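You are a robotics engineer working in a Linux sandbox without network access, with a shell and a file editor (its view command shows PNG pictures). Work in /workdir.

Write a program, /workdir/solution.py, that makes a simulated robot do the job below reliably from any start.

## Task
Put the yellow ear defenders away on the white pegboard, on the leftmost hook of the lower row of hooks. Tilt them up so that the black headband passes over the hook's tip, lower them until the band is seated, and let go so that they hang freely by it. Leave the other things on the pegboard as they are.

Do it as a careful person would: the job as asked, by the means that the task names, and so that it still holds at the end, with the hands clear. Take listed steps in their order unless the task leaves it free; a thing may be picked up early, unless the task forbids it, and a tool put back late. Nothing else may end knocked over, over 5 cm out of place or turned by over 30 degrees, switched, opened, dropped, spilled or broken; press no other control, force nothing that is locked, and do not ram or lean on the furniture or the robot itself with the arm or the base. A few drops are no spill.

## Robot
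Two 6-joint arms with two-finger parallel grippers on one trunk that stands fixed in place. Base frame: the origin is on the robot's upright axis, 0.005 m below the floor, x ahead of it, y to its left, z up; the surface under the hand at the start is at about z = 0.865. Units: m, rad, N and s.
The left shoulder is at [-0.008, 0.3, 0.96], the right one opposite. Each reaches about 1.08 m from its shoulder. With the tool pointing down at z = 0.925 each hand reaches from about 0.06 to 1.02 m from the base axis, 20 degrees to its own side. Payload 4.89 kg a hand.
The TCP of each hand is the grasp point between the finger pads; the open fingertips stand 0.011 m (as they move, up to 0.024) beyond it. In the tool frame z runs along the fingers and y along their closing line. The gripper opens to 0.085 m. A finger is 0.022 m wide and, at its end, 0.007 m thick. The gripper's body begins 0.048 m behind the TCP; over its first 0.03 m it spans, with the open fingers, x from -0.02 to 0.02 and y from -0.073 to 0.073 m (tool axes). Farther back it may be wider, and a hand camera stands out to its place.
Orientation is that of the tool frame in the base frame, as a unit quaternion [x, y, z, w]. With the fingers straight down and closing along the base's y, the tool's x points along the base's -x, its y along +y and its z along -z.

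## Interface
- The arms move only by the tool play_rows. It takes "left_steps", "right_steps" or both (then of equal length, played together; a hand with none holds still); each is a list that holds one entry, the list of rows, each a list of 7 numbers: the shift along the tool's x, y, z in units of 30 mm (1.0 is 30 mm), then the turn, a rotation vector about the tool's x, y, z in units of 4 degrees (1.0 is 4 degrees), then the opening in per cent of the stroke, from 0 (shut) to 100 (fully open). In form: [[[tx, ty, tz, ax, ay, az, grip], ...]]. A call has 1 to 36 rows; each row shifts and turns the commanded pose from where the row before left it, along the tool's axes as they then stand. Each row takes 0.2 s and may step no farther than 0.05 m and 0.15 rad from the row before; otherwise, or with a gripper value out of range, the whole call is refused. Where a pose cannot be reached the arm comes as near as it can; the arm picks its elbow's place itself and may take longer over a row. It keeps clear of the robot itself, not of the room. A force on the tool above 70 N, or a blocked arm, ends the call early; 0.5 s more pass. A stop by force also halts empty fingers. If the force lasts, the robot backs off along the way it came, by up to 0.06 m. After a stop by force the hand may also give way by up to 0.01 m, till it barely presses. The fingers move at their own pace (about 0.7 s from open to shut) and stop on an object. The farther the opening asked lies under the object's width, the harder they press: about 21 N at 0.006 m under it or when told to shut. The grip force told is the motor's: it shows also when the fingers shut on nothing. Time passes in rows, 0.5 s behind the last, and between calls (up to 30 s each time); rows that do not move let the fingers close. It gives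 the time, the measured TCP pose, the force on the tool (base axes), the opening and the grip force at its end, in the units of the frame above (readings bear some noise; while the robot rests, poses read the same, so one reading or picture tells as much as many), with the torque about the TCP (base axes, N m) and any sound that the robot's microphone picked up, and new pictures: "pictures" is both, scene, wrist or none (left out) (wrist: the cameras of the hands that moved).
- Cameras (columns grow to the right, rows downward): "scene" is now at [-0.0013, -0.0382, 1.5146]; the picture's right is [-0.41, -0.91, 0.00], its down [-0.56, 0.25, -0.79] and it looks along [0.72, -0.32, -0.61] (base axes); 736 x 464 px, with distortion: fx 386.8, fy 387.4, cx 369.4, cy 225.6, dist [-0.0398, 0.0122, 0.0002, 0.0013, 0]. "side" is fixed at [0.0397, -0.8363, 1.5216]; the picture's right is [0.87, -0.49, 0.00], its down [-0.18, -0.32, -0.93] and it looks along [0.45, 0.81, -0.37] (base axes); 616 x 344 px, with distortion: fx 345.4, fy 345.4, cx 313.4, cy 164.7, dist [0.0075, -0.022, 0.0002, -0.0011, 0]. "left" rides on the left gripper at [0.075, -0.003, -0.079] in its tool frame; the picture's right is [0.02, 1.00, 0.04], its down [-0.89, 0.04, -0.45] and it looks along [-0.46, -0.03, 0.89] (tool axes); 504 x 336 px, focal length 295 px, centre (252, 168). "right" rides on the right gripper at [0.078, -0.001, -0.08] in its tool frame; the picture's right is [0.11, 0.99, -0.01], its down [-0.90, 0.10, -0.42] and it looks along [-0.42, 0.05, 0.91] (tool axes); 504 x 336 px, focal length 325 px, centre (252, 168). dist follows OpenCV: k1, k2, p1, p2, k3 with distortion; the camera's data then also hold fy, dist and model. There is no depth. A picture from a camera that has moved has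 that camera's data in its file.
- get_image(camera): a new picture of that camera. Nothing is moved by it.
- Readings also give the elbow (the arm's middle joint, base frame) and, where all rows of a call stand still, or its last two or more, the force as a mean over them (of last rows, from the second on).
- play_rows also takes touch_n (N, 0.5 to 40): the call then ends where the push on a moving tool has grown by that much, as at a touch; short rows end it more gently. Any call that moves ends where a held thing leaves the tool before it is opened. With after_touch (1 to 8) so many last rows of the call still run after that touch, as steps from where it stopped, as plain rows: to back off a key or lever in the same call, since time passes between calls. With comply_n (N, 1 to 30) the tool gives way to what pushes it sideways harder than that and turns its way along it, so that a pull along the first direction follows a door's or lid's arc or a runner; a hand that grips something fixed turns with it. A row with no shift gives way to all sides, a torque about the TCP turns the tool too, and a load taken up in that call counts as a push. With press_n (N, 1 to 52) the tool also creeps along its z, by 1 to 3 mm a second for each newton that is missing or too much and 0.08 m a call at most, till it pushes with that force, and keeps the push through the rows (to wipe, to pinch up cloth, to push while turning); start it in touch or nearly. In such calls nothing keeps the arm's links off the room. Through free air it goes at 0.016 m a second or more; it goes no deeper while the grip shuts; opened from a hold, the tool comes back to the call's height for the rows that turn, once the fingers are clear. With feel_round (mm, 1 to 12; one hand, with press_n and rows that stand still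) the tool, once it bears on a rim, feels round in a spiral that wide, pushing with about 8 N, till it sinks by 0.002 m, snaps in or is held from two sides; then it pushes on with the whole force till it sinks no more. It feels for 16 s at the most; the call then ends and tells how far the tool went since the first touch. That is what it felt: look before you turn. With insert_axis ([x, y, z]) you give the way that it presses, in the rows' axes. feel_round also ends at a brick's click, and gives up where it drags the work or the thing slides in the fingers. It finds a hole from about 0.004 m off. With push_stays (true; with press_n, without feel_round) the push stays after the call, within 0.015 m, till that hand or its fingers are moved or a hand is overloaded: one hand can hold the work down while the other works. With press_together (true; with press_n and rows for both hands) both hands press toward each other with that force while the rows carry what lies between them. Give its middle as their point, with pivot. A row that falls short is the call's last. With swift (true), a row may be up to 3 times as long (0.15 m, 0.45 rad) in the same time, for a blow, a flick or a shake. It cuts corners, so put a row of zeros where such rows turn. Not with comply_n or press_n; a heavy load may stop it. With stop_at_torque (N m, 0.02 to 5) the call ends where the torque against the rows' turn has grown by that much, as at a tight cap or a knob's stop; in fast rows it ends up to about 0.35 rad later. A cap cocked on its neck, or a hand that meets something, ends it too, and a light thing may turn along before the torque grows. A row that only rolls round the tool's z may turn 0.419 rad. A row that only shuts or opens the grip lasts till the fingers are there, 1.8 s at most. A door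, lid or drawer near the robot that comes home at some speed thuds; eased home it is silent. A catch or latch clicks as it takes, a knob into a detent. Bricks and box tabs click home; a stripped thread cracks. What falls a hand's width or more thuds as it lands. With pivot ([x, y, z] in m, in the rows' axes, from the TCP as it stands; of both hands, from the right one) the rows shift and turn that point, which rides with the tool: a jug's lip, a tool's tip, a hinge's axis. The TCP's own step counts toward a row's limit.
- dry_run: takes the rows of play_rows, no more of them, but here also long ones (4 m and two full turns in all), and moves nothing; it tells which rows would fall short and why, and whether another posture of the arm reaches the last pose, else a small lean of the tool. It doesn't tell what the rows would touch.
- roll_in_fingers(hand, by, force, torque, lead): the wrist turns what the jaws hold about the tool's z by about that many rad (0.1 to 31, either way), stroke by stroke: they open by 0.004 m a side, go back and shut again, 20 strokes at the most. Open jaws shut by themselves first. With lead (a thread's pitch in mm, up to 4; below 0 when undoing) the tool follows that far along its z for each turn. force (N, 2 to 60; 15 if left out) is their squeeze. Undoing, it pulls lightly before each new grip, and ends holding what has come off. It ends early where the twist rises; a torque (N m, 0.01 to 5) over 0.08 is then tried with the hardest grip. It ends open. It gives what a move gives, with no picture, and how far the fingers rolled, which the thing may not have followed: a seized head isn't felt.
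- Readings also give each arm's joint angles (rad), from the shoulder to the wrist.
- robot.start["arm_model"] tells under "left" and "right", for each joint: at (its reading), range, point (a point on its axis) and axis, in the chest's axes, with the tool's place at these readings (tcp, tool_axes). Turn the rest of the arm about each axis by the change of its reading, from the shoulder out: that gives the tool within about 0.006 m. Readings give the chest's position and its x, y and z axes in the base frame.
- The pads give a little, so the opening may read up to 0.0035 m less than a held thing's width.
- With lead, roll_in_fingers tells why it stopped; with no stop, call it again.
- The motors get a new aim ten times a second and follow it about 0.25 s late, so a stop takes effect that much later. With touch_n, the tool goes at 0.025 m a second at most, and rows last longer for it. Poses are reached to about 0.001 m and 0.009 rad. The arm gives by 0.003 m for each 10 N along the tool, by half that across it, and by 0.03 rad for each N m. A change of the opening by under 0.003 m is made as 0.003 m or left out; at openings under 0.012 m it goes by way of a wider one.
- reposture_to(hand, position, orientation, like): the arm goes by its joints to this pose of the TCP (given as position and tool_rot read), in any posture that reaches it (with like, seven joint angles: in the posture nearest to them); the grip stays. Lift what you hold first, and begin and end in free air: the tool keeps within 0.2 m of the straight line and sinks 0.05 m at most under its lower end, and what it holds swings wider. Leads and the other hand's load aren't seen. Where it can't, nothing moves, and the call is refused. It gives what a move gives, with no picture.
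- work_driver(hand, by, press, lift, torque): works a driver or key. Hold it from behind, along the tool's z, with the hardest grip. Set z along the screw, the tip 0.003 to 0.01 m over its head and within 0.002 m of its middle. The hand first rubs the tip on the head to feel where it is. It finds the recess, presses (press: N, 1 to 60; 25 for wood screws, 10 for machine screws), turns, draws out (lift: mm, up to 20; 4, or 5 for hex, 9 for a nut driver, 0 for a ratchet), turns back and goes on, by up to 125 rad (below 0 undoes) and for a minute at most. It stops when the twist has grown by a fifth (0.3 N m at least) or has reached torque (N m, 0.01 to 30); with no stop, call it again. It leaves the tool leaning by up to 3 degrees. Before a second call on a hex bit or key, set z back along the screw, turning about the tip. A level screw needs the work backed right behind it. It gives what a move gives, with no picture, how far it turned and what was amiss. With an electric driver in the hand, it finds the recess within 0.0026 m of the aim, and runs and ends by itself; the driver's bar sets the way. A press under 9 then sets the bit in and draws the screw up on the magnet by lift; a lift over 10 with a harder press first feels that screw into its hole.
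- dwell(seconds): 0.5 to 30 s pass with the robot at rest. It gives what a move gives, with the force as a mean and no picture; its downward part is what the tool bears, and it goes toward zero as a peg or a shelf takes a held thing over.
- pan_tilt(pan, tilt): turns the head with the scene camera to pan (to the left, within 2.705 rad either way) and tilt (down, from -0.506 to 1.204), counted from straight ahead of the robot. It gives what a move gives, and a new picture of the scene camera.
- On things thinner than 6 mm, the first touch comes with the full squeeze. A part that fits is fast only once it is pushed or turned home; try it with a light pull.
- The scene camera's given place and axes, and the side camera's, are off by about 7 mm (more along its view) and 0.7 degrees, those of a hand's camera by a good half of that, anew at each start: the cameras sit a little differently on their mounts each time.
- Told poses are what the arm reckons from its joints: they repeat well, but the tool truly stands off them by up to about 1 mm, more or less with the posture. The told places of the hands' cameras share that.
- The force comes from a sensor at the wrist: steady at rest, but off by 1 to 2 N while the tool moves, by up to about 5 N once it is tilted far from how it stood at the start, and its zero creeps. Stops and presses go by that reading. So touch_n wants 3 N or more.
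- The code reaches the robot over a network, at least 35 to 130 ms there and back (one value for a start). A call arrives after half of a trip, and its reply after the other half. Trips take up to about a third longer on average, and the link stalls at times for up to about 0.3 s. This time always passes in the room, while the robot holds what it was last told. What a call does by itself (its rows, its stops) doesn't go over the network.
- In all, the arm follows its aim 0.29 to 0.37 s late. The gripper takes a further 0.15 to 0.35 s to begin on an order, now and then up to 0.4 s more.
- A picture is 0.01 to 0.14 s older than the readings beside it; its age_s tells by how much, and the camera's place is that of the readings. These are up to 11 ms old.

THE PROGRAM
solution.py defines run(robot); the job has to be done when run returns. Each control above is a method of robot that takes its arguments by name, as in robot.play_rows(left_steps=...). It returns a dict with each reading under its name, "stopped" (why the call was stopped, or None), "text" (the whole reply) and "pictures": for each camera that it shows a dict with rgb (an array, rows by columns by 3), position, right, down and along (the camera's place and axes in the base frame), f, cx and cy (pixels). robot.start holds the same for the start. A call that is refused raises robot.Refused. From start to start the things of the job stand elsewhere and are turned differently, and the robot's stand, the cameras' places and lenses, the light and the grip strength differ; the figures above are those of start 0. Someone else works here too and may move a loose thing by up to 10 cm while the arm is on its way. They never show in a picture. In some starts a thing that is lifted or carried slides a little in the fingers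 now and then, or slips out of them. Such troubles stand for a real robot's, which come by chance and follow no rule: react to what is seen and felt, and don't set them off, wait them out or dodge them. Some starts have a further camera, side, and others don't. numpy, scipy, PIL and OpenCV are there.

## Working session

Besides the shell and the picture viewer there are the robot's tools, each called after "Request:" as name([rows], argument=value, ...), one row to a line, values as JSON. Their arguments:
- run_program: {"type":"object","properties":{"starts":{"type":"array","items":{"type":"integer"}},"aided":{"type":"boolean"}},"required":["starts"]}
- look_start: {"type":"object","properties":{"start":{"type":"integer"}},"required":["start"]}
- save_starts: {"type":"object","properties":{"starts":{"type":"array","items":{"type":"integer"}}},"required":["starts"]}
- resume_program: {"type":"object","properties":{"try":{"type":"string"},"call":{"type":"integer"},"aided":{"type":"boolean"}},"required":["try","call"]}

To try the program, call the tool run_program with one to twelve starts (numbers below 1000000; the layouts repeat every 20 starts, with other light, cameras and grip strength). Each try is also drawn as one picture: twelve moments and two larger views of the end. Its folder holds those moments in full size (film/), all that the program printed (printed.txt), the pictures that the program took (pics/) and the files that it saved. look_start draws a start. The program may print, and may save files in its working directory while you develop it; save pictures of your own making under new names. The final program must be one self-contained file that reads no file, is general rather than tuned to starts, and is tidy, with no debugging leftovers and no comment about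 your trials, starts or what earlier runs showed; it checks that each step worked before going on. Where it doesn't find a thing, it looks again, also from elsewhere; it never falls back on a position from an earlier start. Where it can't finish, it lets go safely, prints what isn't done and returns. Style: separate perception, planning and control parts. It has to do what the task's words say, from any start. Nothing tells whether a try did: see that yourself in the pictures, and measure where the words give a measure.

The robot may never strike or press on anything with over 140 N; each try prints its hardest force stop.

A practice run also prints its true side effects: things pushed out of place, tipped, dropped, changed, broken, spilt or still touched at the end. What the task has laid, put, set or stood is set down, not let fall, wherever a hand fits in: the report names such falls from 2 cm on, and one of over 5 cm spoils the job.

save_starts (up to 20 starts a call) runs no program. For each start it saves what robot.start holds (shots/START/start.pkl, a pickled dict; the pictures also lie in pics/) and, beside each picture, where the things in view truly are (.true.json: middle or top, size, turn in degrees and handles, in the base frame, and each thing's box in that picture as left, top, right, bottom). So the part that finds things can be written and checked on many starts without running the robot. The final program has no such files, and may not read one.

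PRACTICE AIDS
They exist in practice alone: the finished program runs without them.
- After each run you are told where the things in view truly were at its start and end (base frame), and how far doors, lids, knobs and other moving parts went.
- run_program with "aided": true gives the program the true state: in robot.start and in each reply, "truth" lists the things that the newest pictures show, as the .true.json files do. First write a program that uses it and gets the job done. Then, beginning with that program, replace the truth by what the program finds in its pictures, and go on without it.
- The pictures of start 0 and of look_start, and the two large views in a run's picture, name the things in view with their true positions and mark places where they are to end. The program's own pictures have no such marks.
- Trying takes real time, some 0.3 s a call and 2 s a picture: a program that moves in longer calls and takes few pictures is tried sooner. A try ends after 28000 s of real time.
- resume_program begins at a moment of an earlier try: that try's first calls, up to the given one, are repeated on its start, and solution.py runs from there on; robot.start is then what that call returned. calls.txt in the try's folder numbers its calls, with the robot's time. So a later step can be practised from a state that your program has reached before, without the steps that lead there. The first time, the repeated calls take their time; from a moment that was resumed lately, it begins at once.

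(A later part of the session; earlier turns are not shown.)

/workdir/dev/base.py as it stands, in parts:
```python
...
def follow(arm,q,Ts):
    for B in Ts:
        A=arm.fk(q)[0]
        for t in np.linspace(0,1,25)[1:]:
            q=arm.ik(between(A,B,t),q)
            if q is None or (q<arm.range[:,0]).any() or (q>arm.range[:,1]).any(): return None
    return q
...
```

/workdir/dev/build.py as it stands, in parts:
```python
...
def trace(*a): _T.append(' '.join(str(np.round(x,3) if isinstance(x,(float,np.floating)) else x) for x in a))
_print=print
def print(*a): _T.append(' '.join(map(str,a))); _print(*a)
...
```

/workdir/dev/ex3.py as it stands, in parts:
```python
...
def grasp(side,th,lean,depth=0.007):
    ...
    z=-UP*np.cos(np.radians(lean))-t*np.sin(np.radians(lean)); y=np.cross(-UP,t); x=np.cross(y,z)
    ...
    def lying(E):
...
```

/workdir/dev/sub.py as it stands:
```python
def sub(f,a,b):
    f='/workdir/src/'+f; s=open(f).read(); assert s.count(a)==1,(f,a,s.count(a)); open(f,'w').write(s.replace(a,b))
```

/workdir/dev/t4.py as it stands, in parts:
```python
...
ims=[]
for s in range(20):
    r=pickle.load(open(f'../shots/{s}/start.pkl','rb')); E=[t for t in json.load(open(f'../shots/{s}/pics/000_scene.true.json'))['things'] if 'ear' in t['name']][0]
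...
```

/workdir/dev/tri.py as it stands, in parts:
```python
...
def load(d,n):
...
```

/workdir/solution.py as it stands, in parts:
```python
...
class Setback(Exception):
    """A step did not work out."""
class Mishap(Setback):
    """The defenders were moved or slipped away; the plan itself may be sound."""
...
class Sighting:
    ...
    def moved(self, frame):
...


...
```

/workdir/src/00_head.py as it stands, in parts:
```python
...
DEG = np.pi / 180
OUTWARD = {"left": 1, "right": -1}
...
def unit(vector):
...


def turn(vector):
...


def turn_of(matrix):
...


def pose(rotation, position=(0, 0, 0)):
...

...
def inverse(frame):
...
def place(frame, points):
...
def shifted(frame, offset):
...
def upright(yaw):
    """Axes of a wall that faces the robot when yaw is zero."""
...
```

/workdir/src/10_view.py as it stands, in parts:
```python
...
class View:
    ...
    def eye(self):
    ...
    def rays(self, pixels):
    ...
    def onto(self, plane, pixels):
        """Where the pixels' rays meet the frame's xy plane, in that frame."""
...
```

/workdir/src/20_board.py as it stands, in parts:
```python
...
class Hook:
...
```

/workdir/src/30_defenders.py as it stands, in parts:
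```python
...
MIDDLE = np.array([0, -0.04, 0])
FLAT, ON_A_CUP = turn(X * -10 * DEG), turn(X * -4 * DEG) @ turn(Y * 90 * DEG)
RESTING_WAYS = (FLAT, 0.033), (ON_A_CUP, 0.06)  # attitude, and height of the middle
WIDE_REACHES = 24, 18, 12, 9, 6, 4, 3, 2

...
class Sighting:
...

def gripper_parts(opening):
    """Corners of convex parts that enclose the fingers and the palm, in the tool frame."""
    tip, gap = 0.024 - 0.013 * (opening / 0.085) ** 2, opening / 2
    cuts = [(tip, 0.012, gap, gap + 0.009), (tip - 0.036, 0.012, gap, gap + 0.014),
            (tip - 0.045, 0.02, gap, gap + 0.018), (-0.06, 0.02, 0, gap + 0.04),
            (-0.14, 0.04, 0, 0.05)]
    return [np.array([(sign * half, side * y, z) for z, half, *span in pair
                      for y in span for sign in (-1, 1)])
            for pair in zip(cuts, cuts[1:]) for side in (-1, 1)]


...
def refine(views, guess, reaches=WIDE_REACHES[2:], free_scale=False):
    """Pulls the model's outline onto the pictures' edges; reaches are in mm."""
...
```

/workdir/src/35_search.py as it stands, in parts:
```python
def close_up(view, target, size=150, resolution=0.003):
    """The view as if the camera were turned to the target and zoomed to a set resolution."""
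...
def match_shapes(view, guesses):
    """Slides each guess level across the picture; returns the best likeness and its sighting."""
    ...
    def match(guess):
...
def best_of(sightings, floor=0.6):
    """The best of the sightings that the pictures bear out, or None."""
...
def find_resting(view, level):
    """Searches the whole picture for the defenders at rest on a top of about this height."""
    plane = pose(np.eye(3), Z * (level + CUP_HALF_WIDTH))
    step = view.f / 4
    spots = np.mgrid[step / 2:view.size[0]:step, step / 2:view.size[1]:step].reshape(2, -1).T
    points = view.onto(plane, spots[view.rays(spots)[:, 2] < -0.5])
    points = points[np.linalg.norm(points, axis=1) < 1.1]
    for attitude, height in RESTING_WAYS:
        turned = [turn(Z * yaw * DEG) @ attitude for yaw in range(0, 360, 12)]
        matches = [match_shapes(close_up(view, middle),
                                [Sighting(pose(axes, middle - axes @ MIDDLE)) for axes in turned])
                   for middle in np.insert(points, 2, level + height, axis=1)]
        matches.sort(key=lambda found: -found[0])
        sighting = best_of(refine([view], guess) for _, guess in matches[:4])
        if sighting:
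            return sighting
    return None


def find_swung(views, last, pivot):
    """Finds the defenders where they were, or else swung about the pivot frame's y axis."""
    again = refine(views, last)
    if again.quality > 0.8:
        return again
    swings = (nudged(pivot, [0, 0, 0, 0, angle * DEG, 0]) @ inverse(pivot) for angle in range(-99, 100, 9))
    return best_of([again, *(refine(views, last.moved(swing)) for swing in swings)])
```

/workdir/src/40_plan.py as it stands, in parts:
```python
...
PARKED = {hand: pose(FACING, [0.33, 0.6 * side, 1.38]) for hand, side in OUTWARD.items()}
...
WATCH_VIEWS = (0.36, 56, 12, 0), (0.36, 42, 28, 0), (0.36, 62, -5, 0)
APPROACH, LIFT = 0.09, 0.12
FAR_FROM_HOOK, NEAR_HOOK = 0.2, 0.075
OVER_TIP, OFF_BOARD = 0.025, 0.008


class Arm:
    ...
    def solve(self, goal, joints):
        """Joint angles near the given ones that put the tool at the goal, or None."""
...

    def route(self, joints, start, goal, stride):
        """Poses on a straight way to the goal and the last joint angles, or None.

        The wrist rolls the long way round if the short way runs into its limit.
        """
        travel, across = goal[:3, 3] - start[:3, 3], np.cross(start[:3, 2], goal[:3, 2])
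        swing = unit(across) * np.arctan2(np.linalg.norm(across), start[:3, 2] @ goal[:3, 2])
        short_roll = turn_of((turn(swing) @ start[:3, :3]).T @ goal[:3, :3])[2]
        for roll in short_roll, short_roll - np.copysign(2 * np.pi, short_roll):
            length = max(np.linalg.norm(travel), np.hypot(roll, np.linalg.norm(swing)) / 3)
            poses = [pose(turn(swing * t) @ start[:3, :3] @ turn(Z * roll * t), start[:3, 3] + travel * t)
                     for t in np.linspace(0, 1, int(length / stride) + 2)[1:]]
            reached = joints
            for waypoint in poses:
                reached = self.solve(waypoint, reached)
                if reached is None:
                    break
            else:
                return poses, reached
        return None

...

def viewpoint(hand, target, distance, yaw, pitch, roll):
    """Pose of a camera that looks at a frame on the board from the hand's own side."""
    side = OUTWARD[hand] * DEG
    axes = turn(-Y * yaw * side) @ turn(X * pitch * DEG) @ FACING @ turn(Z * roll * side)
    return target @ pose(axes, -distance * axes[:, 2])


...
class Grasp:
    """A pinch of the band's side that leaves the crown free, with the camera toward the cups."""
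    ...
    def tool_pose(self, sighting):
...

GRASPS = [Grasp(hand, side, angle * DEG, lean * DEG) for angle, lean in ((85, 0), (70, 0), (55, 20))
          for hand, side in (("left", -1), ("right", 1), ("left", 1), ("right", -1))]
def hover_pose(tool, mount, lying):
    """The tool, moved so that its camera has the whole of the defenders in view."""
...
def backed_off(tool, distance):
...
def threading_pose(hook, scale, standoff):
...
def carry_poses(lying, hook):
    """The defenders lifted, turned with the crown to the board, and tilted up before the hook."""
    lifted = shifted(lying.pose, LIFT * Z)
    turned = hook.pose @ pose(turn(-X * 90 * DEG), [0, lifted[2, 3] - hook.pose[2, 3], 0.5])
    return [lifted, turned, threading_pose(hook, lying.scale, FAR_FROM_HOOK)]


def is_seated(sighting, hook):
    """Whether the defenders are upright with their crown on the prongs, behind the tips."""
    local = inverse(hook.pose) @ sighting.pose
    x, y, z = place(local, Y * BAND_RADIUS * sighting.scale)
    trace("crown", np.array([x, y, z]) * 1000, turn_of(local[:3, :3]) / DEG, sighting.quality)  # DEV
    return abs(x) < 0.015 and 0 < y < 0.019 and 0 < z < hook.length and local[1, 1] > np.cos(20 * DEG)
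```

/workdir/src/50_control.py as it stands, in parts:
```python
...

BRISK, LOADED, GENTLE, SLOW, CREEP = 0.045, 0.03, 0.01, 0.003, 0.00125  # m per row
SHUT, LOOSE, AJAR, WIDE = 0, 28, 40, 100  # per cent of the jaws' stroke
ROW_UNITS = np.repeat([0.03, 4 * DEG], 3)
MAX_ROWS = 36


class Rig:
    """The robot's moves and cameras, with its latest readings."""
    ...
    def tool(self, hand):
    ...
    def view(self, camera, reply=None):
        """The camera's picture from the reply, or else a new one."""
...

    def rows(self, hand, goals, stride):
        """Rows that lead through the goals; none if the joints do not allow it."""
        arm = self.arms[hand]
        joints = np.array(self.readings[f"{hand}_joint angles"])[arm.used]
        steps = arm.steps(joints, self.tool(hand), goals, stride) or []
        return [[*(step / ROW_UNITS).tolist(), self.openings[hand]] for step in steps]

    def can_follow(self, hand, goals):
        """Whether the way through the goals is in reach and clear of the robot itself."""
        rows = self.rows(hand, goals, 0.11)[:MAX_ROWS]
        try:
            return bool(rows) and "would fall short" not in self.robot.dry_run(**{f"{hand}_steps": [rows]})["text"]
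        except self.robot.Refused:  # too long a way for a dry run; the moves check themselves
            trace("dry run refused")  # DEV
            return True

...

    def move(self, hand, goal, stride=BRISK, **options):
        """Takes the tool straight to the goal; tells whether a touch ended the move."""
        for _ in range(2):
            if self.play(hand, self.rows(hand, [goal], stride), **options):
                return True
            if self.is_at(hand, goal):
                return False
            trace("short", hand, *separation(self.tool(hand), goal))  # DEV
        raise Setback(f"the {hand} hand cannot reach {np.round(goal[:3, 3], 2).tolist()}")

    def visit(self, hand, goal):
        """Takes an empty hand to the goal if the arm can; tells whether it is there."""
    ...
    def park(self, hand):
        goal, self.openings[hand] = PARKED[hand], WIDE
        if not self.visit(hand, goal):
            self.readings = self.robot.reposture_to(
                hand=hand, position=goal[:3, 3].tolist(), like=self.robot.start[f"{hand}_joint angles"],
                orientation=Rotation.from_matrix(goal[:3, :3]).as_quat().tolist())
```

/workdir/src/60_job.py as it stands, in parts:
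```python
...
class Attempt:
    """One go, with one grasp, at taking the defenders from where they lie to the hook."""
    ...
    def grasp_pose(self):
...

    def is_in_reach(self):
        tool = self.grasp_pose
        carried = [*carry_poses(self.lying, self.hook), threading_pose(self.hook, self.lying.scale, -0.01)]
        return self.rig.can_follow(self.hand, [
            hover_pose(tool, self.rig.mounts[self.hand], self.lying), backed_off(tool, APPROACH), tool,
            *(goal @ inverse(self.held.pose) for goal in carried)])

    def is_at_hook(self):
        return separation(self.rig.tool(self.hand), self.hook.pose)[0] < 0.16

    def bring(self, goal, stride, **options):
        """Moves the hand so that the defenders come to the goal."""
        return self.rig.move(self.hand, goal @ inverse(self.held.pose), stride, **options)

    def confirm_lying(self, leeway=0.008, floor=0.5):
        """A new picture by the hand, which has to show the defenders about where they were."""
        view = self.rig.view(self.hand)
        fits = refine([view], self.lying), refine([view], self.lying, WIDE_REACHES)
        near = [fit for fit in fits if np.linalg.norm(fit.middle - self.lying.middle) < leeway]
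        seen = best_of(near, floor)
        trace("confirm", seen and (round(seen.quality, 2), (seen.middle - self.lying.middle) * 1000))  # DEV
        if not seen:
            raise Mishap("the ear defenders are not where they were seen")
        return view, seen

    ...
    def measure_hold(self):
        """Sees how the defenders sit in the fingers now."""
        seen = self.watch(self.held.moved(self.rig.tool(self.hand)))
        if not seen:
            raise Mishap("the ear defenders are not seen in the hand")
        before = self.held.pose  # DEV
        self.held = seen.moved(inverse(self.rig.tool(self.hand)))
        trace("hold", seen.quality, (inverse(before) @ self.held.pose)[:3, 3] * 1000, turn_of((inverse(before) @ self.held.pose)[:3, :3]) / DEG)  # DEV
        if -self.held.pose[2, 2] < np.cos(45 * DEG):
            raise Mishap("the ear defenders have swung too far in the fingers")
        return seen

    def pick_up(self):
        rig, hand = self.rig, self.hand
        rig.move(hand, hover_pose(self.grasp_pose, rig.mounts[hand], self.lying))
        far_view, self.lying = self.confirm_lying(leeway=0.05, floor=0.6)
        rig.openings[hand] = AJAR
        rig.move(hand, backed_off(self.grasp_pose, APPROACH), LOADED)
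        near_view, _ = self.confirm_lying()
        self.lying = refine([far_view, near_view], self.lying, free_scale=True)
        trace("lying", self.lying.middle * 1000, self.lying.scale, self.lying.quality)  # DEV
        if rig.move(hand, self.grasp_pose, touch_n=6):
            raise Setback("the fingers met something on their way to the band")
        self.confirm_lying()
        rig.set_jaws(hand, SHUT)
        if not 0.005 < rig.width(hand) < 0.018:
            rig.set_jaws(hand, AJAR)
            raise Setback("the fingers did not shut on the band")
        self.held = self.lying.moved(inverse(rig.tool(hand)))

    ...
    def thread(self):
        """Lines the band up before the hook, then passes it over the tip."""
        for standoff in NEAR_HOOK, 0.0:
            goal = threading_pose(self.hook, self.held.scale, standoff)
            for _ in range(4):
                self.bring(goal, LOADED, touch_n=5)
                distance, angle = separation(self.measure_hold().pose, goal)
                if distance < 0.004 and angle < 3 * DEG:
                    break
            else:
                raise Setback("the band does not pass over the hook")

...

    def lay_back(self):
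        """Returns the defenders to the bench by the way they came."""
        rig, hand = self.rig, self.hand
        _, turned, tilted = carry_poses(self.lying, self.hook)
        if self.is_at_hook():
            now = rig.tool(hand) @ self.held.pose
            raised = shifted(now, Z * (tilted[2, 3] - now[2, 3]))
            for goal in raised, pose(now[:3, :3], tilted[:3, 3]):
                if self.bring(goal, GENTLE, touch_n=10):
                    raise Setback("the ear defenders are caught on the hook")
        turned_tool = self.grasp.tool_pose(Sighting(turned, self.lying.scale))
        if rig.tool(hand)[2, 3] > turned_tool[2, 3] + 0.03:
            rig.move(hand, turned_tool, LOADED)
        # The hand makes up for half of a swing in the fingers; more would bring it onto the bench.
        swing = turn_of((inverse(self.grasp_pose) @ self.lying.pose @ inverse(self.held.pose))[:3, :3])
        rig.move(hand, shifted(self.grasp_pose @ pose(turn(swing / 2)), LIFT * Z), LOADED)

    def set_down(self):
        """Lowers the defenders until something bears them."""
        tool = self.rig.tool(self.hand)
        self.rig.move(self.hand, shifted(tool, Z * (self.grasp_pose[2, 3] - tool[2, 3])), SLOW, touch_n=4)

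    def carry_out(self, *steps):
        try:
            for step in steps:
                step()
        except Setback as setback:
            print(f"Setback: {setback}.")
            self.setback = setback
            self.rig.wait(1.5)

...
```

Request:
run_program(starts=[10,12,13,15], aided=true)

```text
start 10: the program ran to its end; ended at 433 s after 244 calls; force stops 0; side effects: flux brush tipped; flux brush was pushed out of place; ear defenders was dropped, not set down; picture: runs/011_start10/film.png
truly, at the start (base frame, m): ear defenders middle [0.334, 0.075, 0.892], turned 98.0 degrees; bottom left pegboard hook top [0.928, -0.004, 1.312], turned -91.0 degrees
truly, at the end (base frame, m): ear defenders middle [0.916, -0.002, 1.229], turned -91.0 degrees; bottom left pegboard hook top [0.928, -0.004, 1.312], turned -91.0 degrees
truly, parts that move: parts scale tare button slides from 0 (shut) to 2 (open) mm: -0 at the start, -0 to -0 on the way, -0 at the end; top right small parts cabinet drawer slides from 0 (shut) to 125 (open) mm: 0 at the start, 0 to 0 on the way, 0 at the end; second right small parts cabinet drawer slides from 0 (shut) to 125 (open) mm: 0 at the start, 0 to 0 on the way, 0 at the end; third right small parts cabinet drawer slides from 0 (shut) to 125 (open) mm: 0 at the start, 0 to 0 on the way, 0 at the end; first aid cabinet door turns from 0 (shut) to 105 (open) degrees: 0 at the start, 0 to 0 on the way, 0 at the end; top middle small parts cabinet drawer slides from 0 (shut) to 125 (open) mm: 0 at the start, 0 to 0 on the way, 0 at the end; second middle small parts cabinet drawer slides from 0 (shut) to 125 (open) mm: 0 at the start, 0 to 0 on the way, 0 at the end; spray bottle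 trigger turns from 0 (shut) to 20 (open) degrees: -0 at the start, -0 to -0 on the way, -0 at the end
0.72 [([0.457, 0.071, 0.892], 0)] l -1 85 Setback: x.
0.55 [([0.507, 0.094, 0.892], 0)] l -1 85 Setback: x.
0.92 [([0.479, 0.087, 0.892], 1)] l -1 85 Setback: x.
0.81 [([0.471, 0.095, 0.893], 2)] l -1 85 Setback: x.
0.71 [([0.476, 0.114, 0.893], 2)] l -1 85 Setback: x.
0.94 [([0.459, 0.088, 0.893], 3)] l -1 85 Setback: x.
0.87 [([0.484, 0.1, 0.893], 2)] l -1 85 Setback: x.
0.66 [([0.508, 0.144, 0.892], 0)] l -1 85 Setback: x.
1.29 [([0.546, 0.095, 0.892], 1)] l -1 85 Setback: x.
Done: the ear defenders hang by their band on the hook.

start 12: the program ran to its end; ended at 439 s after 243 calls; force stops 0; side effects: flux brush tipped; flux brush was pushed out of place; ear defenders was dropped, not set down; picture: runs/011_start12/film.png
truly, at the start (base frame, m): ear defenders middle [0.393, -0.142, 0.893], turned 122.0 degrees; bottom left pegboard hook top [0.942, 0.038, 1.314], turned -89.0 degrees
truly, at the end (base frame, m): ear defenders middle [0.93, 0.039, 1.23], turned -90.0 degrees; bottom left pegboard hook top [0.942, 0.038, 1.314], turned -89.0 degrees
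truly, parts that move: parts scale tare button slides from 0 (shut) to 2 (open) mm: -0 at the start, -0 to -0 on the way, -0 at the end; top right small parts cabinet drawer slides from 0 (shut) to 125 (open) mm: 0 at the start, 0 to 0 on the way, 0 at the end; second right small parts cabinet drawer slides from 0 (shut) to 125 (open) mm: 0 at the start, 0 to 0 on the way, 0 at the end; first aid cabinet door turns from 0 (shut) to 105 (open) degrees: 0 at the start, 0 to 0 on the way, 0 at the end; top middle small parts cabinet drawer slides from 0 (shut) to 125 (open) mm: 0 at the start, 0 to 0 on the way, 0 at the end; third right small parts cabinet drawer slides from 0 (shut) to 125 (open) mm: 0 at the start, 0 to 0 on the way, 0 at the end; second middle small parts cabinet drawer slides from 0 (shut) to 125 (open) mm: 0 at the start, 0 to 0 on the way, 0 at the end; bottom right small parts cabinet drawer slides from 0 (shut) to 125 (open) mm: 0 at the start, 0 to 0 on the way, 0 at the end
0.98 [([0.476, 0.125, 0.893], 0)] l -1 85 Setback: x.
0.24 [([0.477, 0.127, 0.893], 0)] l -1 85 Setback: x.
0.88 [([0.472, 0.12, 0.893], 0)] l -1 85 Setback: x.
0.07 [([0.481, 0.127, 0.893], 0)] l -1 85 Setback: x.
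0.03 [([0.478, 0.125, 0.893], 0)] l -1 85 Setback: x.
0.35 [([0.513, 0.169, 0.893], 0)] l -1 85 Setback: x.
0.84 [([0.474, 0.119, 0.893], 0)] l -1 85 Setback: x.
0.86 [([0.469, 0.117, 0.893], 0)] l -1 85 Setback: x.
0.75 [([0.481, 0.146, 0.893], 0)] l -1 85 Setback: x.
Done: the ear defenders hang by their band on the hook.

start 13: the program ran to its end; ended at 475 s after 271 calls; force stops 0; side effects: flux brush tipped; flux brush was pushed out of place; ear defenders was dropped, not set down; picture: runs/011_start13/film.png
truly, at the start (base frame, m): ear defenders middle [0.377, -0.216, 0.898], turned -10.0 degrees; bottom left pegboard hook top [0.922, -0.015, 1.319], turned -92.0 degrees
truly, at the end (base frame, m): ear defenders middle [0.91, -0.014, 1.236], turned -92.0 degrees; bottom left pegboard hook top [0.922, -0.015, 1.319], turned -92.0 degrees
truly, parts that move: parts scale tare button slides from 0 (shut) to 2 (open) mm: -0 at the start, -0 to -0 on the way, -0 at the end; top right small parts cabinet drawer slides from 0 (shut) to 125 (open) mm: 0 at the start, 0 to 0 on the way, 0 at the end; second right small parts cabinet drawer slides from 0 (shut) to 125 (open) mm: 0 at the start, 0 to 0 on the way, 0 at the end; first aid cabinet door turns from 0 (shut) to 105 (open) degrees: 0 at the start, 0 to 0 on the way, 0 at the end; top middle small parts cabinet drawer slides from 0 (shut) to 125 (open) mm: 0 at the start, 0 to 0 on the way, 0 at the end; third right small parts cabinet drawer slides from 0 (shut) to 125 (open) mm: 0 at the start, 0 to 0 on the way, 0 at the end; second middle small parts cabinet drawer slides from 0 (shut) to 125 (open) mm: 0 at the start, 0 to 0 on the way, 0 at the end; bottom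 right small parts cabinet drawer slides from 0 (shut) to 125 (open) mm: 0 at the start, 0 to 0 on the way, 0 at the end
Setback: the ear defenders are not where they were seen.
0.84 [([0.506, -0.093, 0.898], 0)] l -1 85 Setback: x.
0.33 [([0.504, 0.024, 0.898], 0)] l -1 85 Setback: x.
Setback: the ear defenders slipped out of the fingers.
0.65 [([0.518, 0.126, 0.899], 1)] l -1 85 Setback: x.
0.37 [([0.512, 0.152, 0.899], 1)] l -1 85 Setback: x.
0.05 [([0.529, 0.213, 0.898], 0)] l -1 85 Setback: x.
Setback: the fingers met something on their way to the band.
0.89 [([0.534, 0.106, 0.899], 1)] r 1 85 Setback: x.
1.33 [([0.544, -0.155, 0.9], 3)] r 1 85 Setback: x.
0.83 [([0.496, -0.117, 0.899], 0)] r 1 85 Setback: x.
Done: the ear defenders hang by their band on the hook.

start 15: the program ran to its end; ended at 421 s after 243 calls; force stops 0; side effects: flux brush tipped; flux brush was pushed out of place; ear defenders was dropped, not set down; picture: runs/011_start15/film.png
truly, at the start (base frame, m): ear defenders middle [0.374, -0.216, 0.901], turned -113.0 degrees; bottom left pegboard hook top [0.94, -0.065, 1.322], turned -95.0 degrees
truly, at the end (base frame, m): ear defenders middle [0.929, -0.062, 1.238], turned -95.0 degrees; bottom left pegboard hook top [0.94, -0.065, 1.322], turned -95.0 degrees
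truly, parts that move: parts scale tare button slides from 0 (shut) to 2 (open) mm: -0 at the start, -0 to -0 on the way, -0 at the end; top right small parts cabinet drawer slides from 0 (shut) to 125 (open) mm: 0 at the start, 0 to 0 on the way, 0 at the end; second right small parts cabinet drawer slides from 0 (shut) to 125 (open) mm: 0 at the start, 0 to 0 on the way, 0 at the end; first aid cabinet door turns from 0 (shut) to 105 (open) degrees: 0 at the start, 0 to 0 on the way, 0 at the end; top middle small parts cabinet drawer slides from 0 (shut) to 125 (open) mm: 0 at the start, 0 to 0 on the way, 0 at the end; third right small parts cabinet drawer slides from 0 (shut) to 125 (open) mm: 0 at the start, 0 to 0 on the way, 0 at the end; second middle small parts cabinet drawer slides from 0 (shut) to 125 (open) mm: 0 at the start, 0 to 0 on the way, 0 at the end; bottom right small parts cabinet drawer slides from 0 (shut) to 125 (open) mm: 0 at the start, 0 to 0 on the way, 0 at the end
0.9 [([0.467, 0.012, 0.901], 0)] l -1 85 Setback: x.
0.9 [([0.492, 0.054, 0.901], 0)] l -1 85 Setback: x.
0.19 [([0.501, 0.072, 0.901], 0)] l -1 85 Setback: x.
0.2 [([0.523, 0.102, 0.901], 0)] l -1 85 Setback: x.
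0.49 [([0.522, 0.118, 0.901], 0)] l -1 85 Setback: x.
0.87 [([0.485, 0.068, 0.901], 0)] l -1 85 Setback: x.
0.73 [([0.486, 0.082, 0.901], 0)] l -1 85 Setback: x.
0.57 [([0.517, 0.113, 0.901], 0)] l -1 85 Setback: x.
0.57 [([0.526, 0.121, 0.901], 0)] l -1 85 Setback: x.
Done: the ear defenders hang by their band on the hook.
```

```bash
cd /workdir/dev && python - <<'EOF'
from sub import sub
sub('30_defenders.py','''FLAT, ON_A_CUP = turn(X * -10 * DEG), turn(X * -4 * DEG) @ turn(Y * 90 * DEG)
RESTING_WAYS = (FLAT, 0.033), (ON_A_CUP, 0.06)  # attitude, and height of the middle
''','''RESTING = turn(X * -10 * DEG)  # on both cups and the crown
''')
s=open('../src/35_search.py').read()
a=s.index('    plane = pose(np.eye(3), Z * (level'); b=s.index('def find_swung')
s=s[:a]+'''    plane = pose(np.eye(3), Z * (level + 0.033))
    step = view.f / 4
    spots = np.mgrid[step / 2:view.size[0]:step, step / 2:view.size[1]:step].reshape(2, -1).T
    points = view.onto(plane, spots[view.rays(spots)[:, 2] < -0.5])
    middles = [place(plane, [*point, 0]) for point in points if np.linalg.norm(point) < 1.1]
    attitudes = [turn(Z * yaw * DEG) @ RESTING for yaw in range(0, 360, 12)]
    matches = [match_shapes(close_up(view, middle), [Sighting(centred(axes, middle)) for axes in attitudes])
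               for middle in middles]
    matches.sort(key=lambda found: -found[0])
    return best_of(refine([view], guess) for _, guess in matches[:4])


'''+s[b:]
open('../src/35_search.py','w').write(s)
sub('30_defenders.py','''def gripper_parts''','''def centred(axes, middle):
    """Pose of the defenders with these axes and their middle at this point."""
    return pose(axes, middle - axes @ MIDDLE)


def gripper_parts''')
s=open('../src/40_plan.py').read()
a=s.index('    def route'); b=s.index('def viewpoint')
s=s[:a]+'''    def follow(self, poses, joints):
        for waypoint in poses:
            if joints is not None:
                joints = self.solve(waypoint, joints)
        return joints

    def steps(self, joints, start, goals, stride, pivot):
        """Shifts and turns of the tool, in its own axes, that lead through the goals, or None."""
        poses = [start]
        for goal in goals:
            for way in straight_ways(poses[-1], goal, stride, pivot):
                reached = self.follow(way, joints)
                if reached is not None:
                    poses, joints = poses + way, reached
                    break
            else:
                return None
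        changes = (inverse(a) @ b for a, b in zip(poses, poses[1:]))
        return [np.r_[change[:3, 3], turn_of(change[:3, :3])] for change in changes]


def straight_ways(start, goal, stride, pivot):
    """Tool poses that take its point pivot along a line: rolling the short way, then the long way."""
    origin = place(start, pivot)
    travel, across = place(goal, pivot) - origin, np.cross(start[:3, 2], goal[:3, 2])
    swing = unit(across) * np.arctan2(np.linalg.norm(across), start[:3, 2] @ goal[:3, 2])
    short_roll = turn_of((turn(swing) @ start[:3, :3]).T @ goal[:3, :3])[2]
    for roll in short_roll, short_roll - np.copysign(2 * np.pi, short_roll):
        length = max(np.linalg.norm(travel), np.hypot(roll, np.linalg.norm(swing)) / 3)
        shares = np.linspace(0, 1, int(length / stride) + 2)[1:]
        turns = [turn(swing * t) @ start[:3, :3] @ turn(Z * roll * t) for t in shares]
        yield [pose(axes, origin + travel * t - axes @ pivot) for axes, t in zip(turns, shares)]


'''+s[b:]
a=s.index('    lifted = shifted(lying.pose'); b=s.index('def is_seated')
s=s[:a]+'''    above = np.r_[np.clip(lying.middle[:2], *ROOM_TO_TURN), lying.middle[2] + LIFT]
    turned = centred(hook.pose[:3, :3] @ turn(-X * 90 * DEG), above)
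    return [shifted(lying.pose, LIFT * Z), turned, threading_pose(hook, lying.scale, FAR_FROM_HOOK)]


'''+s[b:]
s=s.replace("APPROACH, LIFT","ROOM_TO_TURN = (0.35, -0.2), (0.6, 0.2)  # clear of the robot's shoulders and of the wall\nAPPROACH, LIFT",1)
open('../src/40_plan.py','w').write(s)
sub('50_control.py','def rows(self, hand, goals, stride):','def rows(self, hand, goals, stride, pivot):')
sub('50_control.py','goals, stride) or []','goals, stride, pivot) or []')
sub('50_control.py','def can_follow(self, hand, goals):','def can_follow(self, hand, goals, pivot=TCP):')
sub('50_control.py','goals, 0.11)','goals, 0.11, pivot)')
sub('50_control.py','stride=BRISK, **options','stride=BRISK, pivot=TCP, **options')
sub('50_control.py','[goal], stride)','[goal], stride, pivot)')
sub('50_control.py','MAX_ROWS = 36\n','MAX_ROWS = 36\nTCP = np.zeros(3)\n')
sub('60_job.py','for goal in carried)])','for goal in carried)], self.held.middle)')
sub('60_job.py','stride, **options)\n\n    def confirm','stride, self.held.middle, **options)\n\n    def confirm')
sub('60_job.py','rig.mounts[hand], self.lying))\n','rig.mounts[hand], self.lying), 0.04, self.held.middle)\n')
sub('60_job.py','''        for standoff in NEAR_HOOK, 0.0:
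''','''        for standoff, guard in (NEAR_HOOK, {}), (0.0, {"touch_n": 5}):
''')
sub('60_job.py','self.bring(goal, LOADED, touch_n=5)','self.bring(goal, LOADED, **guard)')
sub('50_control.py','= 0.045, 0.03','= 0.04, 0.03')
sub('60_job.py',', 0.04, self.held.middle',', pivot=self.held.middle')
EOF
cat > t9.py <<'EOF'
from load import *
from collections import Counter
rng=np.random.default_rng(0)
class Fake:
    class Refused(Exception): pass
    def dry_run(s,**k): s.n=len(list(k.values())[0][0]); return {'text':''}
for s in (1,15,9,5,6,14,7,11):
    r=pickle.load(open(f'../shots/{s}/start.pkl','rb')); T=json.load(open(f'../shots/{s}/pics/000_scene.true.json'))['things']+json.load(open(f'../shots/{s}/pics/000_side.true.json'))['things']
    E=[t for t in T if 'ear' in t['name']][0]; H=[t for t in T if 'hook' in t['name']][0]
    F=Fake(); F.start=r; rig=Rig(F); rig.readings=dict(r)
    for h in OUTWARD:
        a=rig.arms[h]; q=a.follow(next(straight_ways(rig.tool(h),PARKED[h],0.05,TCP)),a.zero)
        rig.readings[h+'_joint angles']=np.insert(q,2,0); rig.readings[h+'_position']=PARKED[h][:3,3]; rig.readings[h+'_tool_rot']=[0,1,0,0]
    R=upright((H['yaw']+90)*DEG); hk=Hook(pose(R,H['top']-R@[0,.0042,.0338]),0.044,0.017); C=Counter(); N=[]
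    for k in range(16):
        m=np.array(E['centre'])+[*rng.uniform(-.08,.08,2),-0.007]; ly=Sighting(centred(turn(Z*k*np.pi/8)@RESTING,m))
        i=next((i for i,g in enumerate(GRASPS) if Attempt(rig,hk,ly,g).is_in_reach()),None); C[i]+=1; N.append(F.n)
    print(s,H['top'],dict(C),max(N))
EOF
time python t9.py
```

```text
1 [0.998, -0.035, 1.32] {1: 15, 9: 1} 32
15 [0.94, -0.065, 1.322] {0: 14, 1: 2} 33
9 [0.974, 0.031, 1.314] {0: 15, 1: 1} 34
5 [0.963, 0.223, 1.325] {0: 15, 2: 1} 36
6 [0.919, 0.075, 1.317] {0: 15, 1: 1} 32
14 [0.939, -0.036, 1.316] {0: 11, 1: 5} 34
7 [0.971, 0.103, 1.321] {0: 15, 2: 1} 36
11 [0.94, 0.149, 1.314] {0: 15, 6: 1} 34
real	0m3.643s
user	0m3.718s
sys	0m0.086s
```

```bash
cd /workdir/dev && python - <<'EOF'
s=open('t9.py').read()
s=s[:s.index('    for k in range(16)')].replace('for s in (1,15,9,5,6,14,7,11)','for s in range(20)')+'''    out=[]
    for an,le in ((85,0),(85,10),(70,15),(55,25)):
        o=[]
        for h,sd in (("left", -1), ("right", 1), ("left", 1), ("right", -1)):
            G=Grasp(h,sd,an*DEG,le*DEG); best=-9
            for sw in range(0,46,3):
                goals=[G.tool_pose(Sighting(threading_pose(hk,1,d)))@pose(turn(Y*sw*DEG)) for d in (0.2,-0.003)]
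                if not rig.rows(h,goals,0.1,TCP): break
                best=sw
            o.append(best)
        out.append(o)
    print(s,H['top'],out)
'''
open('t10.py','w').write(s)
EOF
python t10.py
```

```text
0 [0.918, 0.017, 1.327] [[33, 30, 18, 9], [42, 39, 30, 18], [42, 39, 36, -9], [45, 45, -9, -9]]
1 [0.998, -0.035, 1.32] [[-9, 12, -9, -9], [-9, 21, -9, -9], [-9, 18, -9, -9], [-9, 21, -9, -9]]
2 [0.935, 0.036, 1.332] [[30, 21, 15, -9], [39, 30, 24, -9], [39, 30, -9, -9], [45, 36, -9, -9]]
3 [0.937, 0.083, 1.327] [[36, 12, 21, -9], [45, 24, 33, -9], [45, 21, 42, -9], [45, 24, -9, -9]]
4 [0.969, 0.177, 1.327] [[36, -9, 27, -9], [45, -9, 36, -9], [45, -9, 45, -9], [45, -9, -9, -9]]
5 [0.963, 0.223, 1.325] [[39, -9, 33, -9], [45, -9, 42, -9], [45, -9, 45, -9], [45, -9, 45, -9]]
6 [0.919, 0.075, 1.317] [[39, 21, 30, -9], [45, 30, 39, -9], [45, 30, 45, -9], [45, 33, -9, -9]]
7 [0.971, 0.103, 1.321] [[30, -9, 24, -9], [42, -9, 33, -9], [42, -9, 39, -9], [45, -9, -9, -9]]
8 [0.936, 0.033, 1.329] [[30, 21, 15, -9], [39, 33, 24, -9], [39, 30, -9, -9], [45, 36, -9, -9]]
9 [0.974, 0.031, 1.314] [[21, 12, -9, -9], [33, 24, -9, -9], [30, 21, -9, -9], [36, 27, -9, -9]]
10 [0.928, -0.004, 1.312] [[30, 30, 15, 15], [42, 42, 24, 24], [39, 42, -9, -9], [45, 45, -9, -9]]
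11 [0.94, 0.149, 1.314] [[42, -9, 33, -9], [45, -9, 42, -9], [45, -9, 45, -9], [45, -9, -9, -9]]
12 [0.942, 0.038, 1.314] [[30, 21, 18, -9], [42, 33, 27, -9], [42, 30, -9, -9], [45, 36, -9, -9]]
13 [0.922, -0.015, 1.319] [[30, 33, 12, 18], [39, 42, 24, 27], [39, 42, -9, -9], [45, 45, -9, -9]]
14 [0.939, -0.036, 1.316] [[24, 30, -9, 12], [33, 42, -9, 24], [33, 42, -9, -9], [39, 45, -9, -9]]
15 [0.94, -0.065, 1.322] [[18, 33, -9, 18], [27, 42, -9, 27], [27, 42, -9, -9], [30, 45, -9, -9]]
16 [0.95, 0.04, 1.313] [[30, 21, 9, -9], [39, 30, 21, -9], [39, 30, -9, -9], [45, 33, -9, -9]]
17 [0.931, 0.054, 1.326] [[33, 21, 21, -9], [45, 30, 30, -9], [45, 30, 39, -9], [45, 33, -9, -9]]
18 [0.928, 0.088, 1.313] [[39, 15, 30, -9], [45, 27, 42, -9], [45, 24, 45, -9], [45, 27, -9, -9]]
19 [0.935, 0.05, 1.321] [[33, 21, 21, -9], [45, 30, 33, -9], [45, 30, 39, -9], [45, 33, -9, -9]]
```

```bash
cd /workdir/dev && python - <<'EOF'
from sub import sub
sub('40_plan.py','((85, 0), (70, 0), (55, 20))','((85, 0), (70, 10), (55, 20))')
sub('40_plan.py','OVER_TIP, OFF_BOARD = 0.025, 0.008\n','OVER_TIP, OFF_BOARD = 0.025, 0.008\nLIKELY_SWING, MOST_SWING = 8 * DEG, 40 * DEG  # of the defenders between the fingers\n')
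s=open('../src/60_job.py').read()
a=s.index('    def is_in_reach'); b=s.index('    def is_at_hook')
s=s[:a]+'''    def is_in_reach(self):
        """Whether the arm can do the whole job with this grasp, also after a small slide."""
        tool = self.grasp_pose
        carried = [*carry_poses(self.lying, self.hook), threading_pose(self.hook, self.lying.scale, 0)]
        goals = [hover_pose(tool, self.rig.mounts[self.hand], self.lying), backed_off(tool, APPROACH),
                 tool, *map(self.tool_for, carried)]
        goals.append(goals[-1] @ pose(turn(Y * LIKELY_SWING)))
        return self.rig.can_follow(self.hand, goals, self.held.middle)

'''+s[b:]
a=s.index('    def bring'); b=s.index('    def confirm_lying')
s=s[:a]+'''    def tool_for(self, goal):
        """The tool's pose that has the defenders at the goal."""
        return goal @ inverse(self.held.pose)

    def bring(self, goal, stride, **options):
        return self.rig.move(self.hand, self.tool_for(goal), stride, self.held.middle, **options)

'''+s[b:]
a=s.index('    def lay_back'); b=s.index('    def carry_out')
s=s[:a]+'''    def lay_back(self):
        """Takes the defenders back, by the way they came, over the place where they lay."""
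        rig, hand = self.rig, self.hand
        lifted, turned, tilted = carry_poses(self.lying, self.hook)
        now = self.held.moved(rig.tool(hand))
        if self.is_at_hook():
            raised = shifted(now.pose, Z * (tilted[2, 3] - now.pose[2, 3]))
            for goal in raised, pose(raised[:3, :3], tilted[:3, 3]):
                if self.bring(goal, GENTLE, touch_n=10):
                    raise Setback("the ear defenders are caught on the hook")
        # The hand makes up for only so much of a swing, or it would meet the bench itself.
        swing = turn_of((inverse(self.grasp_pose) @ self.tool_for(self.lying.pose))[:3, :3])
        excess = unit(swing) * max(np.linalg.norm(swing) - MOST_SWING, 0)
        self.held = self.held.moved(pose(turn(excess)))
        if now.pose[2, 3] > turned[2, 3] + 0.03:
            self.bring(turned, LOADED)
        self.bring(lifted, LOADED)

    def set_down(self):
        """Lowers the defenders until something bears them."""
        tool = self.rig.tool(self.hand)
        depth = tool[2, 3] - self.grasp_pose[2, 3] + 0.005
        self.rig.move(self.hand, shifted(tool, -depth * Z), SLOW, touch_n=4)

'''+s[b:]
open('../src/60_job.py','w').write(s)
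sub('60_job.py','''        if -self.held.pose[2, 2] < np.cos(45 * DEG):
''','''        at_hook = self.tool_for(threading_pose(self.hook, self.held.scale, 0))
        if -self.held.pose[2, 2] < np.cos(MOST_SWING) or not self.rig.rows(self.hand, [at_hook]):
''')
sub('50_control.py','def rows(self, hand, goals, stride, pivot):','def rows(self, hand, goals, stride=BRISK, pivot=TCP):')
sub('50_control.py','''        if not self.visit(hand, goal):
            self.readings = self.robot.reposture_to(
                hand=hand, position=goal[:3, 3].tolist(), like=self.robot.start[f"{hand}_joint angles"],
                orientation=Rotation.from_matrix(goal[:3, :3]).as_quat().tolist())
''','''        if self.visit(hand, goal):
            return
        try:
            self.readings = self.robot.reposture_to(
                hand=hand, position=goal[:3, 3].tolist(), like=self.robot.start[f"{hand}_joint angles"],
                orientation=Rotation.from_matrix(goal[:3, :3]).as_quat().tolist())
        except self.robot.Refused as refusal:
            print(f"The {hand} hand stays where it is: {refusal}")
''')
EOF
cat > fault.py <<'EOF'

_n=[0]
_seat=Attempt.seat; _tilt=Attempt.tilt_up
def _t(self):
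    _n[0]+=1; _print(self.grasp.hand[0],self.grasp.side,round(self.grasp.angle/DEG),end=' '); _tilt(self)
    if _n[0]==1: raise Mishap('test far')
def _s(self):
    _seat(self)
    if _n[0]<8: raise Setback('test seated')
Attempt.tilt_up=_t; Attempt.seat=_s
_visit=Rig.visit
def _v(self,hand,goal):
    if goal is PARKED[hand] and _n[0]==2: return False
    return _visit(self,hand,goal)
Rig.visit=_v
_fr=find_resting
def find_resting(view,level):
    if _n[0]==3 and view.camera=='scene': return None
    return _fr(view,level)
EOF
cd .. && python dev/build.py && cat dev/fault.py >> solution.py
```

```text
(no output)
```

Request:
run_program(starts=[2,0], aided=true)

```text
start 2: the program ran to its end; ended at 688 s after 332 calls; force stops 0; side effects: flux brush tipped; flux brush was pushed out of place; picture: runs/012_start2/film.png
truly, at the start (base frame, m): ear defenders middle [0.347, 0.013, 0.911], turned 135.0 degrees; bottom left pegboard hook top [0.935, 0.036, 1.332], turned -88.0 degrees
truly, at the end (base frame, m): ear defenders middle [0.923, 0.036, 1.248], turned -88.0 degrees; bottom left pegboard hook top [0.935, 0.036, 1.332], turned -88.0 degrees
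truly, parts that move: parts scale tare button slides from 0 (shut) to 2 (open) mm: -0 at the start, -0 to -0 on the way, -0 at the end; top right small parts cabinet drawer slides from 0 (shut) to 125 (open) mm: 0 at the start, 0 to 0 on the way, 0 at the end; second right small parts cabinet drawer slides from 0 (shut) to 125 (open) mm: 0 at the start, 0 to 0 on the way, 0 at the end; first aid cabinet door turns from 0 (shut) to 105 (open) degrees: 0 at the start, 0 to 0 on the way, 0 at the end; top middle small parts cabinet drawer slides from 0 (shut) to 125 (open) mm: 0 at the start, 0 to 0 on the way, 0 at the end; third right small parts cabinet drawer slides from 0 (shut) to 125 (open) mm: 0 at the start, 0 to 0 on the way, 0 at the end; second middle small parts cabinet drawer slides from 0 (shut) to 125 (open) mm: 0 at the start, 0 to 0 on the way, 0 at the end; bottom right small parts cabinet drawer slides from 0 (shut) to 125 (open) mm: 0 at the start, 0 to 0 on the way, 0 at the end
l -1 85 Setback: the ear defenders slipped out of the fingers.
l -1 85 Setback: test seated.
r 1 85 Setback: the ear defenders have swung too far in the fingers.
r 1 85 Setback: test seated.
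Setback: the ear defenders slipped out of the fingers.
r 1 85 Setback: test seated.
Setback: the ear defenders slipped out of the fingers.
r 1 85 Setback: the ear defenders have swung too far in the fingers.
r 1 85 Setback: test seated.
l 1 85 Setback: the ear defenders have swung too far in the fingers.
l 1 85 Done: the ear defenders hang by their band on the hook.

start 0: the program ran to its end; ended at 709 s after 337 calls; force stops 0; side effects: none; picture: runs/012_start0/film.png
truly, at the start (base frame, m): ear defenders middle [0.392, -0.265, 0.906], turned -14.0 degrees; bottom left pegboard hook top [0.918, 0.017, 1.327], turned -90.0 degrees
truly, at the end (base frame, m): ear defenders middle [0.906, 0.02, 1.243], turned -91.0 degrees; bottom left pegboard hook top [0.918, 0.017, 1.327], turned -90.0 degrees
truly, parts that move: parts scale tare button slides from 0 (shut) to 2 (open) mm: -0 at the start, -0 to -0 on the way, -0 at the end; top right small parts cabinet drawer slides from 0 (shut) to 125 (open) mm: 0 at the start, 0 to 0 on the way, 0 at the end; second right small parts cabinet drawer slides from 0 (shut) to 125 (open) mm: 0 at the start, 0 to 0 on the way, 0 at the end; first aid cabinet door turns from 0 (shut) to 105 (open) degrees: 0 at the start, 0 to 0 on the way, 0 at the end; top middle small parts cabinet drawer slides from 0 (shut) to 125 (open) mm: 0 at the start, 0 to 0 on the way, 0 at the end; third right small parts cabinet drawer slides from 0 (shut) to 125 (open) mm: 0 at the start, 0 to 0 on the way, 0 at the end; second middle small parts cabinet drawer slides from 0 (shut) to 125 (open) mm: 0 at the start, 0 to 0 on the way, 0 at the end; bottom right small parts cabinet drawer slides from 0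 (shut) to 125 (open) mm: 0 at the start, 0 to 0 on the way, 0 at the end
l -1 85 Setback: test far.
l -1 85 Setback: test seated.
r 1 85 Setback: test seated.
l 1 85 Setback: test seated.
r -1 85 Setback: test seated.
l -1 70 Setback: test seated.
r 1 70 Setback: test seated.
l 1 70 Done: the ear defenders hang by their band on the hook.
```

```bash
cd /workdir && python - <<'EOF'
import re
T=open('runs/012_start2/trace.txt').read().split('\n')
on=False; out=[]
for l in T:
    if l.startswith('plan'): print(' '.join(out)); out=[re.sub(r"plan Grasp\(hand='(.).*side=(-?\d).*",r'\1\2',l)]; h={'l':'left','r':'right'}[out[0][0]]
    m=re.match(r'  \[(\d+)\] play_rows (\S+) (\w+) (\d+) \[(.*?)\] F\[(.*?)\] w(\S+) ?(.*)',l)
    if m and out and m[3]==h and float(m[7])<0.02: out.append(f"[{m[1]}]t{m[2]} n{m[4]} x{float(m[5].split(',')[0]):.2f} w{float(m[7])*1000:.1f}"+(' STOP'+m[8][14:17] if m[8] else '')+';')
    if l.startswith('hold'): out.append('sw'+re.sub(r'\s+',' ',l[l.rindex('['):]))
print(' '.join(out))
EOF
```

```text
l-1 [36]t59.2 n3 x0.35 w10.6; [37]t60.9 n5 x0.35 w10.6; [38]t67.2 n27 x0.39 w0.0 STOP 27;
l-1 [54]t98.0 n3 x0.43 w10.6; [55]t99.7 n5 x0.43 w13.2; [56]t100.8 n2 x0.43 w11.2; [57]t104.9 n16 x0.72 w10.9; sw[24.5 -5.4 1.1] [62]t111.9 n5 x0.84 w10.9; sw[-0.2 -0. 0. ] [65]t116.0 n3 x0.92 w10.9; sw[ 0.4 -0.1 0.1] [68]t122.3 n34 x0.92 w10.9 STOP 27; sw[-0. -0.1 -0. ] [72]t126.6 n3 x0.92 w10.9; [73]t135.3 n21 x0.72 w10.9; [74]t139.3 n16 x0.44 w10.9; [75]t140.6 n3 x0.44 w10.9; [76]t148.5 n36 x0.44 w10.9; [77]t150.3 n8 x0.44 w10.9 STOP 6 ;
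r1 [92]t183.4 n3 x0.44 w10.6; [93]t185.2 n5 x0.44 w14.5; [94]t186.3 n2 x0.43 w9.9; [95]t190.2 n16 x0.73 w9.9; sw[32.2 7.4 -0.5] [101]t203.8 n23 x0.44 w8.9; [102]t205.3 n3 x0.45 w8.9; [103]t213.3 n36 x0.45 w8.9; [104]t214.7 n11 x0.45 w8.9 STOP 4 ;
r1 [129]t260.6 n3 x0.44 w10.6; [130]t262.1 n4 x0.44 w10.6; [131]t263.2 n2 x0.44 w10.6; [132]t267.3 n16 x0.73 w10.6; sw[5.2 0.5 0.5] [137]t273.0 n5 x0.86 w9.9; sw[-0. 0. -0.] [140]t277.0 n3 x0.93 w9.9; sw[ 0.2 -0.3 0.3] [143]t283.4 n34 x0.93 w10.6 STOP 28; sw[ 0.3 -0.3 -0.4] [147]t287.9 n3 x0.93 w10.6; [148]t296.6 n20 x0.73 w9.9; [149]t300.7 n16 x0.44 w9.9; [150]t302.0 n3 x0.44 w9.9; [151]t308.8 n36 x0.44 w0.0 STOP 31;
r1 [169]t348.6 n3 x0.43 w10.6; [170]t350.2 n4 x0.43 w10.6; [171]t351.5 n3 x0.42 w10.6; [172]t355.4 n16 x0.73 w10.6; sw[ 3.6 0.4 -0.4] [177]t361.9 n5 x0.85 w10.6; sw[ 0.2 -0.2 -0.4] [180]t366.0 n3 x0.93 w10.6; sw[ 0.2 -0.2 0.2] [183]t372.3 n34 x0.93 w10.6 STOP 27; sw[-0.1 -0.1 -0.2] [187]t376.6 n3 x0.93 w10.6; [188]t385.3 n21 x0.73 w10.6; [189]t389.5 n16 x0.42 w0.0 STOP 16;
r1 [207]t428.1 n3 x0.49 w10.6; [208]t429.8 n5 x0.49 w11.2; [209]t430.9 n2 x0.49 w11.2; [210]t435.1 n16 x0.73 w10.9; sw[26.4 5. -1.6] [216]t447.5 n21 x0.49 w10.9; [217]t448.6 n2 x0.49 w10.9; [218]t456.5 n36 x0.49 w10.9; [219]t458.6 n8 x0.49 w10.9 STOP 7 ;
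r1 [236]t495.9 n3 x0.49 w10.6; [237]t497.6 n5 x0.49 w10.6; [238]t498.7 n2 x0.49 w10.6; [239]t502.8 n16 x0.73 w10.6; sw[5.7 0.2 0.6] [244]t508.4 n4 x0.85 w10.6; sw[ 0.1 -0. -0.5] [247]t512.5 n3 x0.93 w10.6; sw[ 0.1 -0.3 0.3] [250]t519.0 n35 x0.93 w10.6 STOP 28; sw[ 0.2 -0.1 -0.6] [254]t523.2 n3 x0.93 w10.6; [255]t532.0 n20 x0.73 w10.6; [256]t536.1 n16 x0.49 w10.6; [257]t537.4 n2 x0.49 w10.6; [258]t545.4 n36 x0.49 w10.6; [259]t547.5 n6 x0.49 w10.6 STOP 6 ;
l1 [276]t582.3 n3 x0.48 w10.6; [277]t584.0 n5 x0.48 w11.2; [278]t585.2 n2 x0.48 w10.9; [279]t589.1 n16 x0.73 w10.6; sw[32.9 7. 0.1] [285]t602.1 n23 x0.49 w10.6; [286]t603.2 n2 x0.49 w10.6; [287]t611.1 n36 x0.49 w10.6; [288]t613.2 n10 x0.49 w10.6 STOP 7 ;
l1 [305]t647.3 n3 x0.48 w10.6; [306]t649.0 n4 x0.48 w10.6; [307]t650.1 n2 x0.49 w10.6; [308]t654.1 n16 x0.73 w10.6; sw[2.6 0.6 0.8] [313]t660.8 n5 x0.85 w10.6; sw[0.3 0.2 0.1] [316]t664.9 n3 x0.93 w9.9; sw[ 0.9 -0.5 0.8] [319]t671.4 n34 x0.93 w9.9 STOP 28; sw[-0.3 0.2 -0.2]
```

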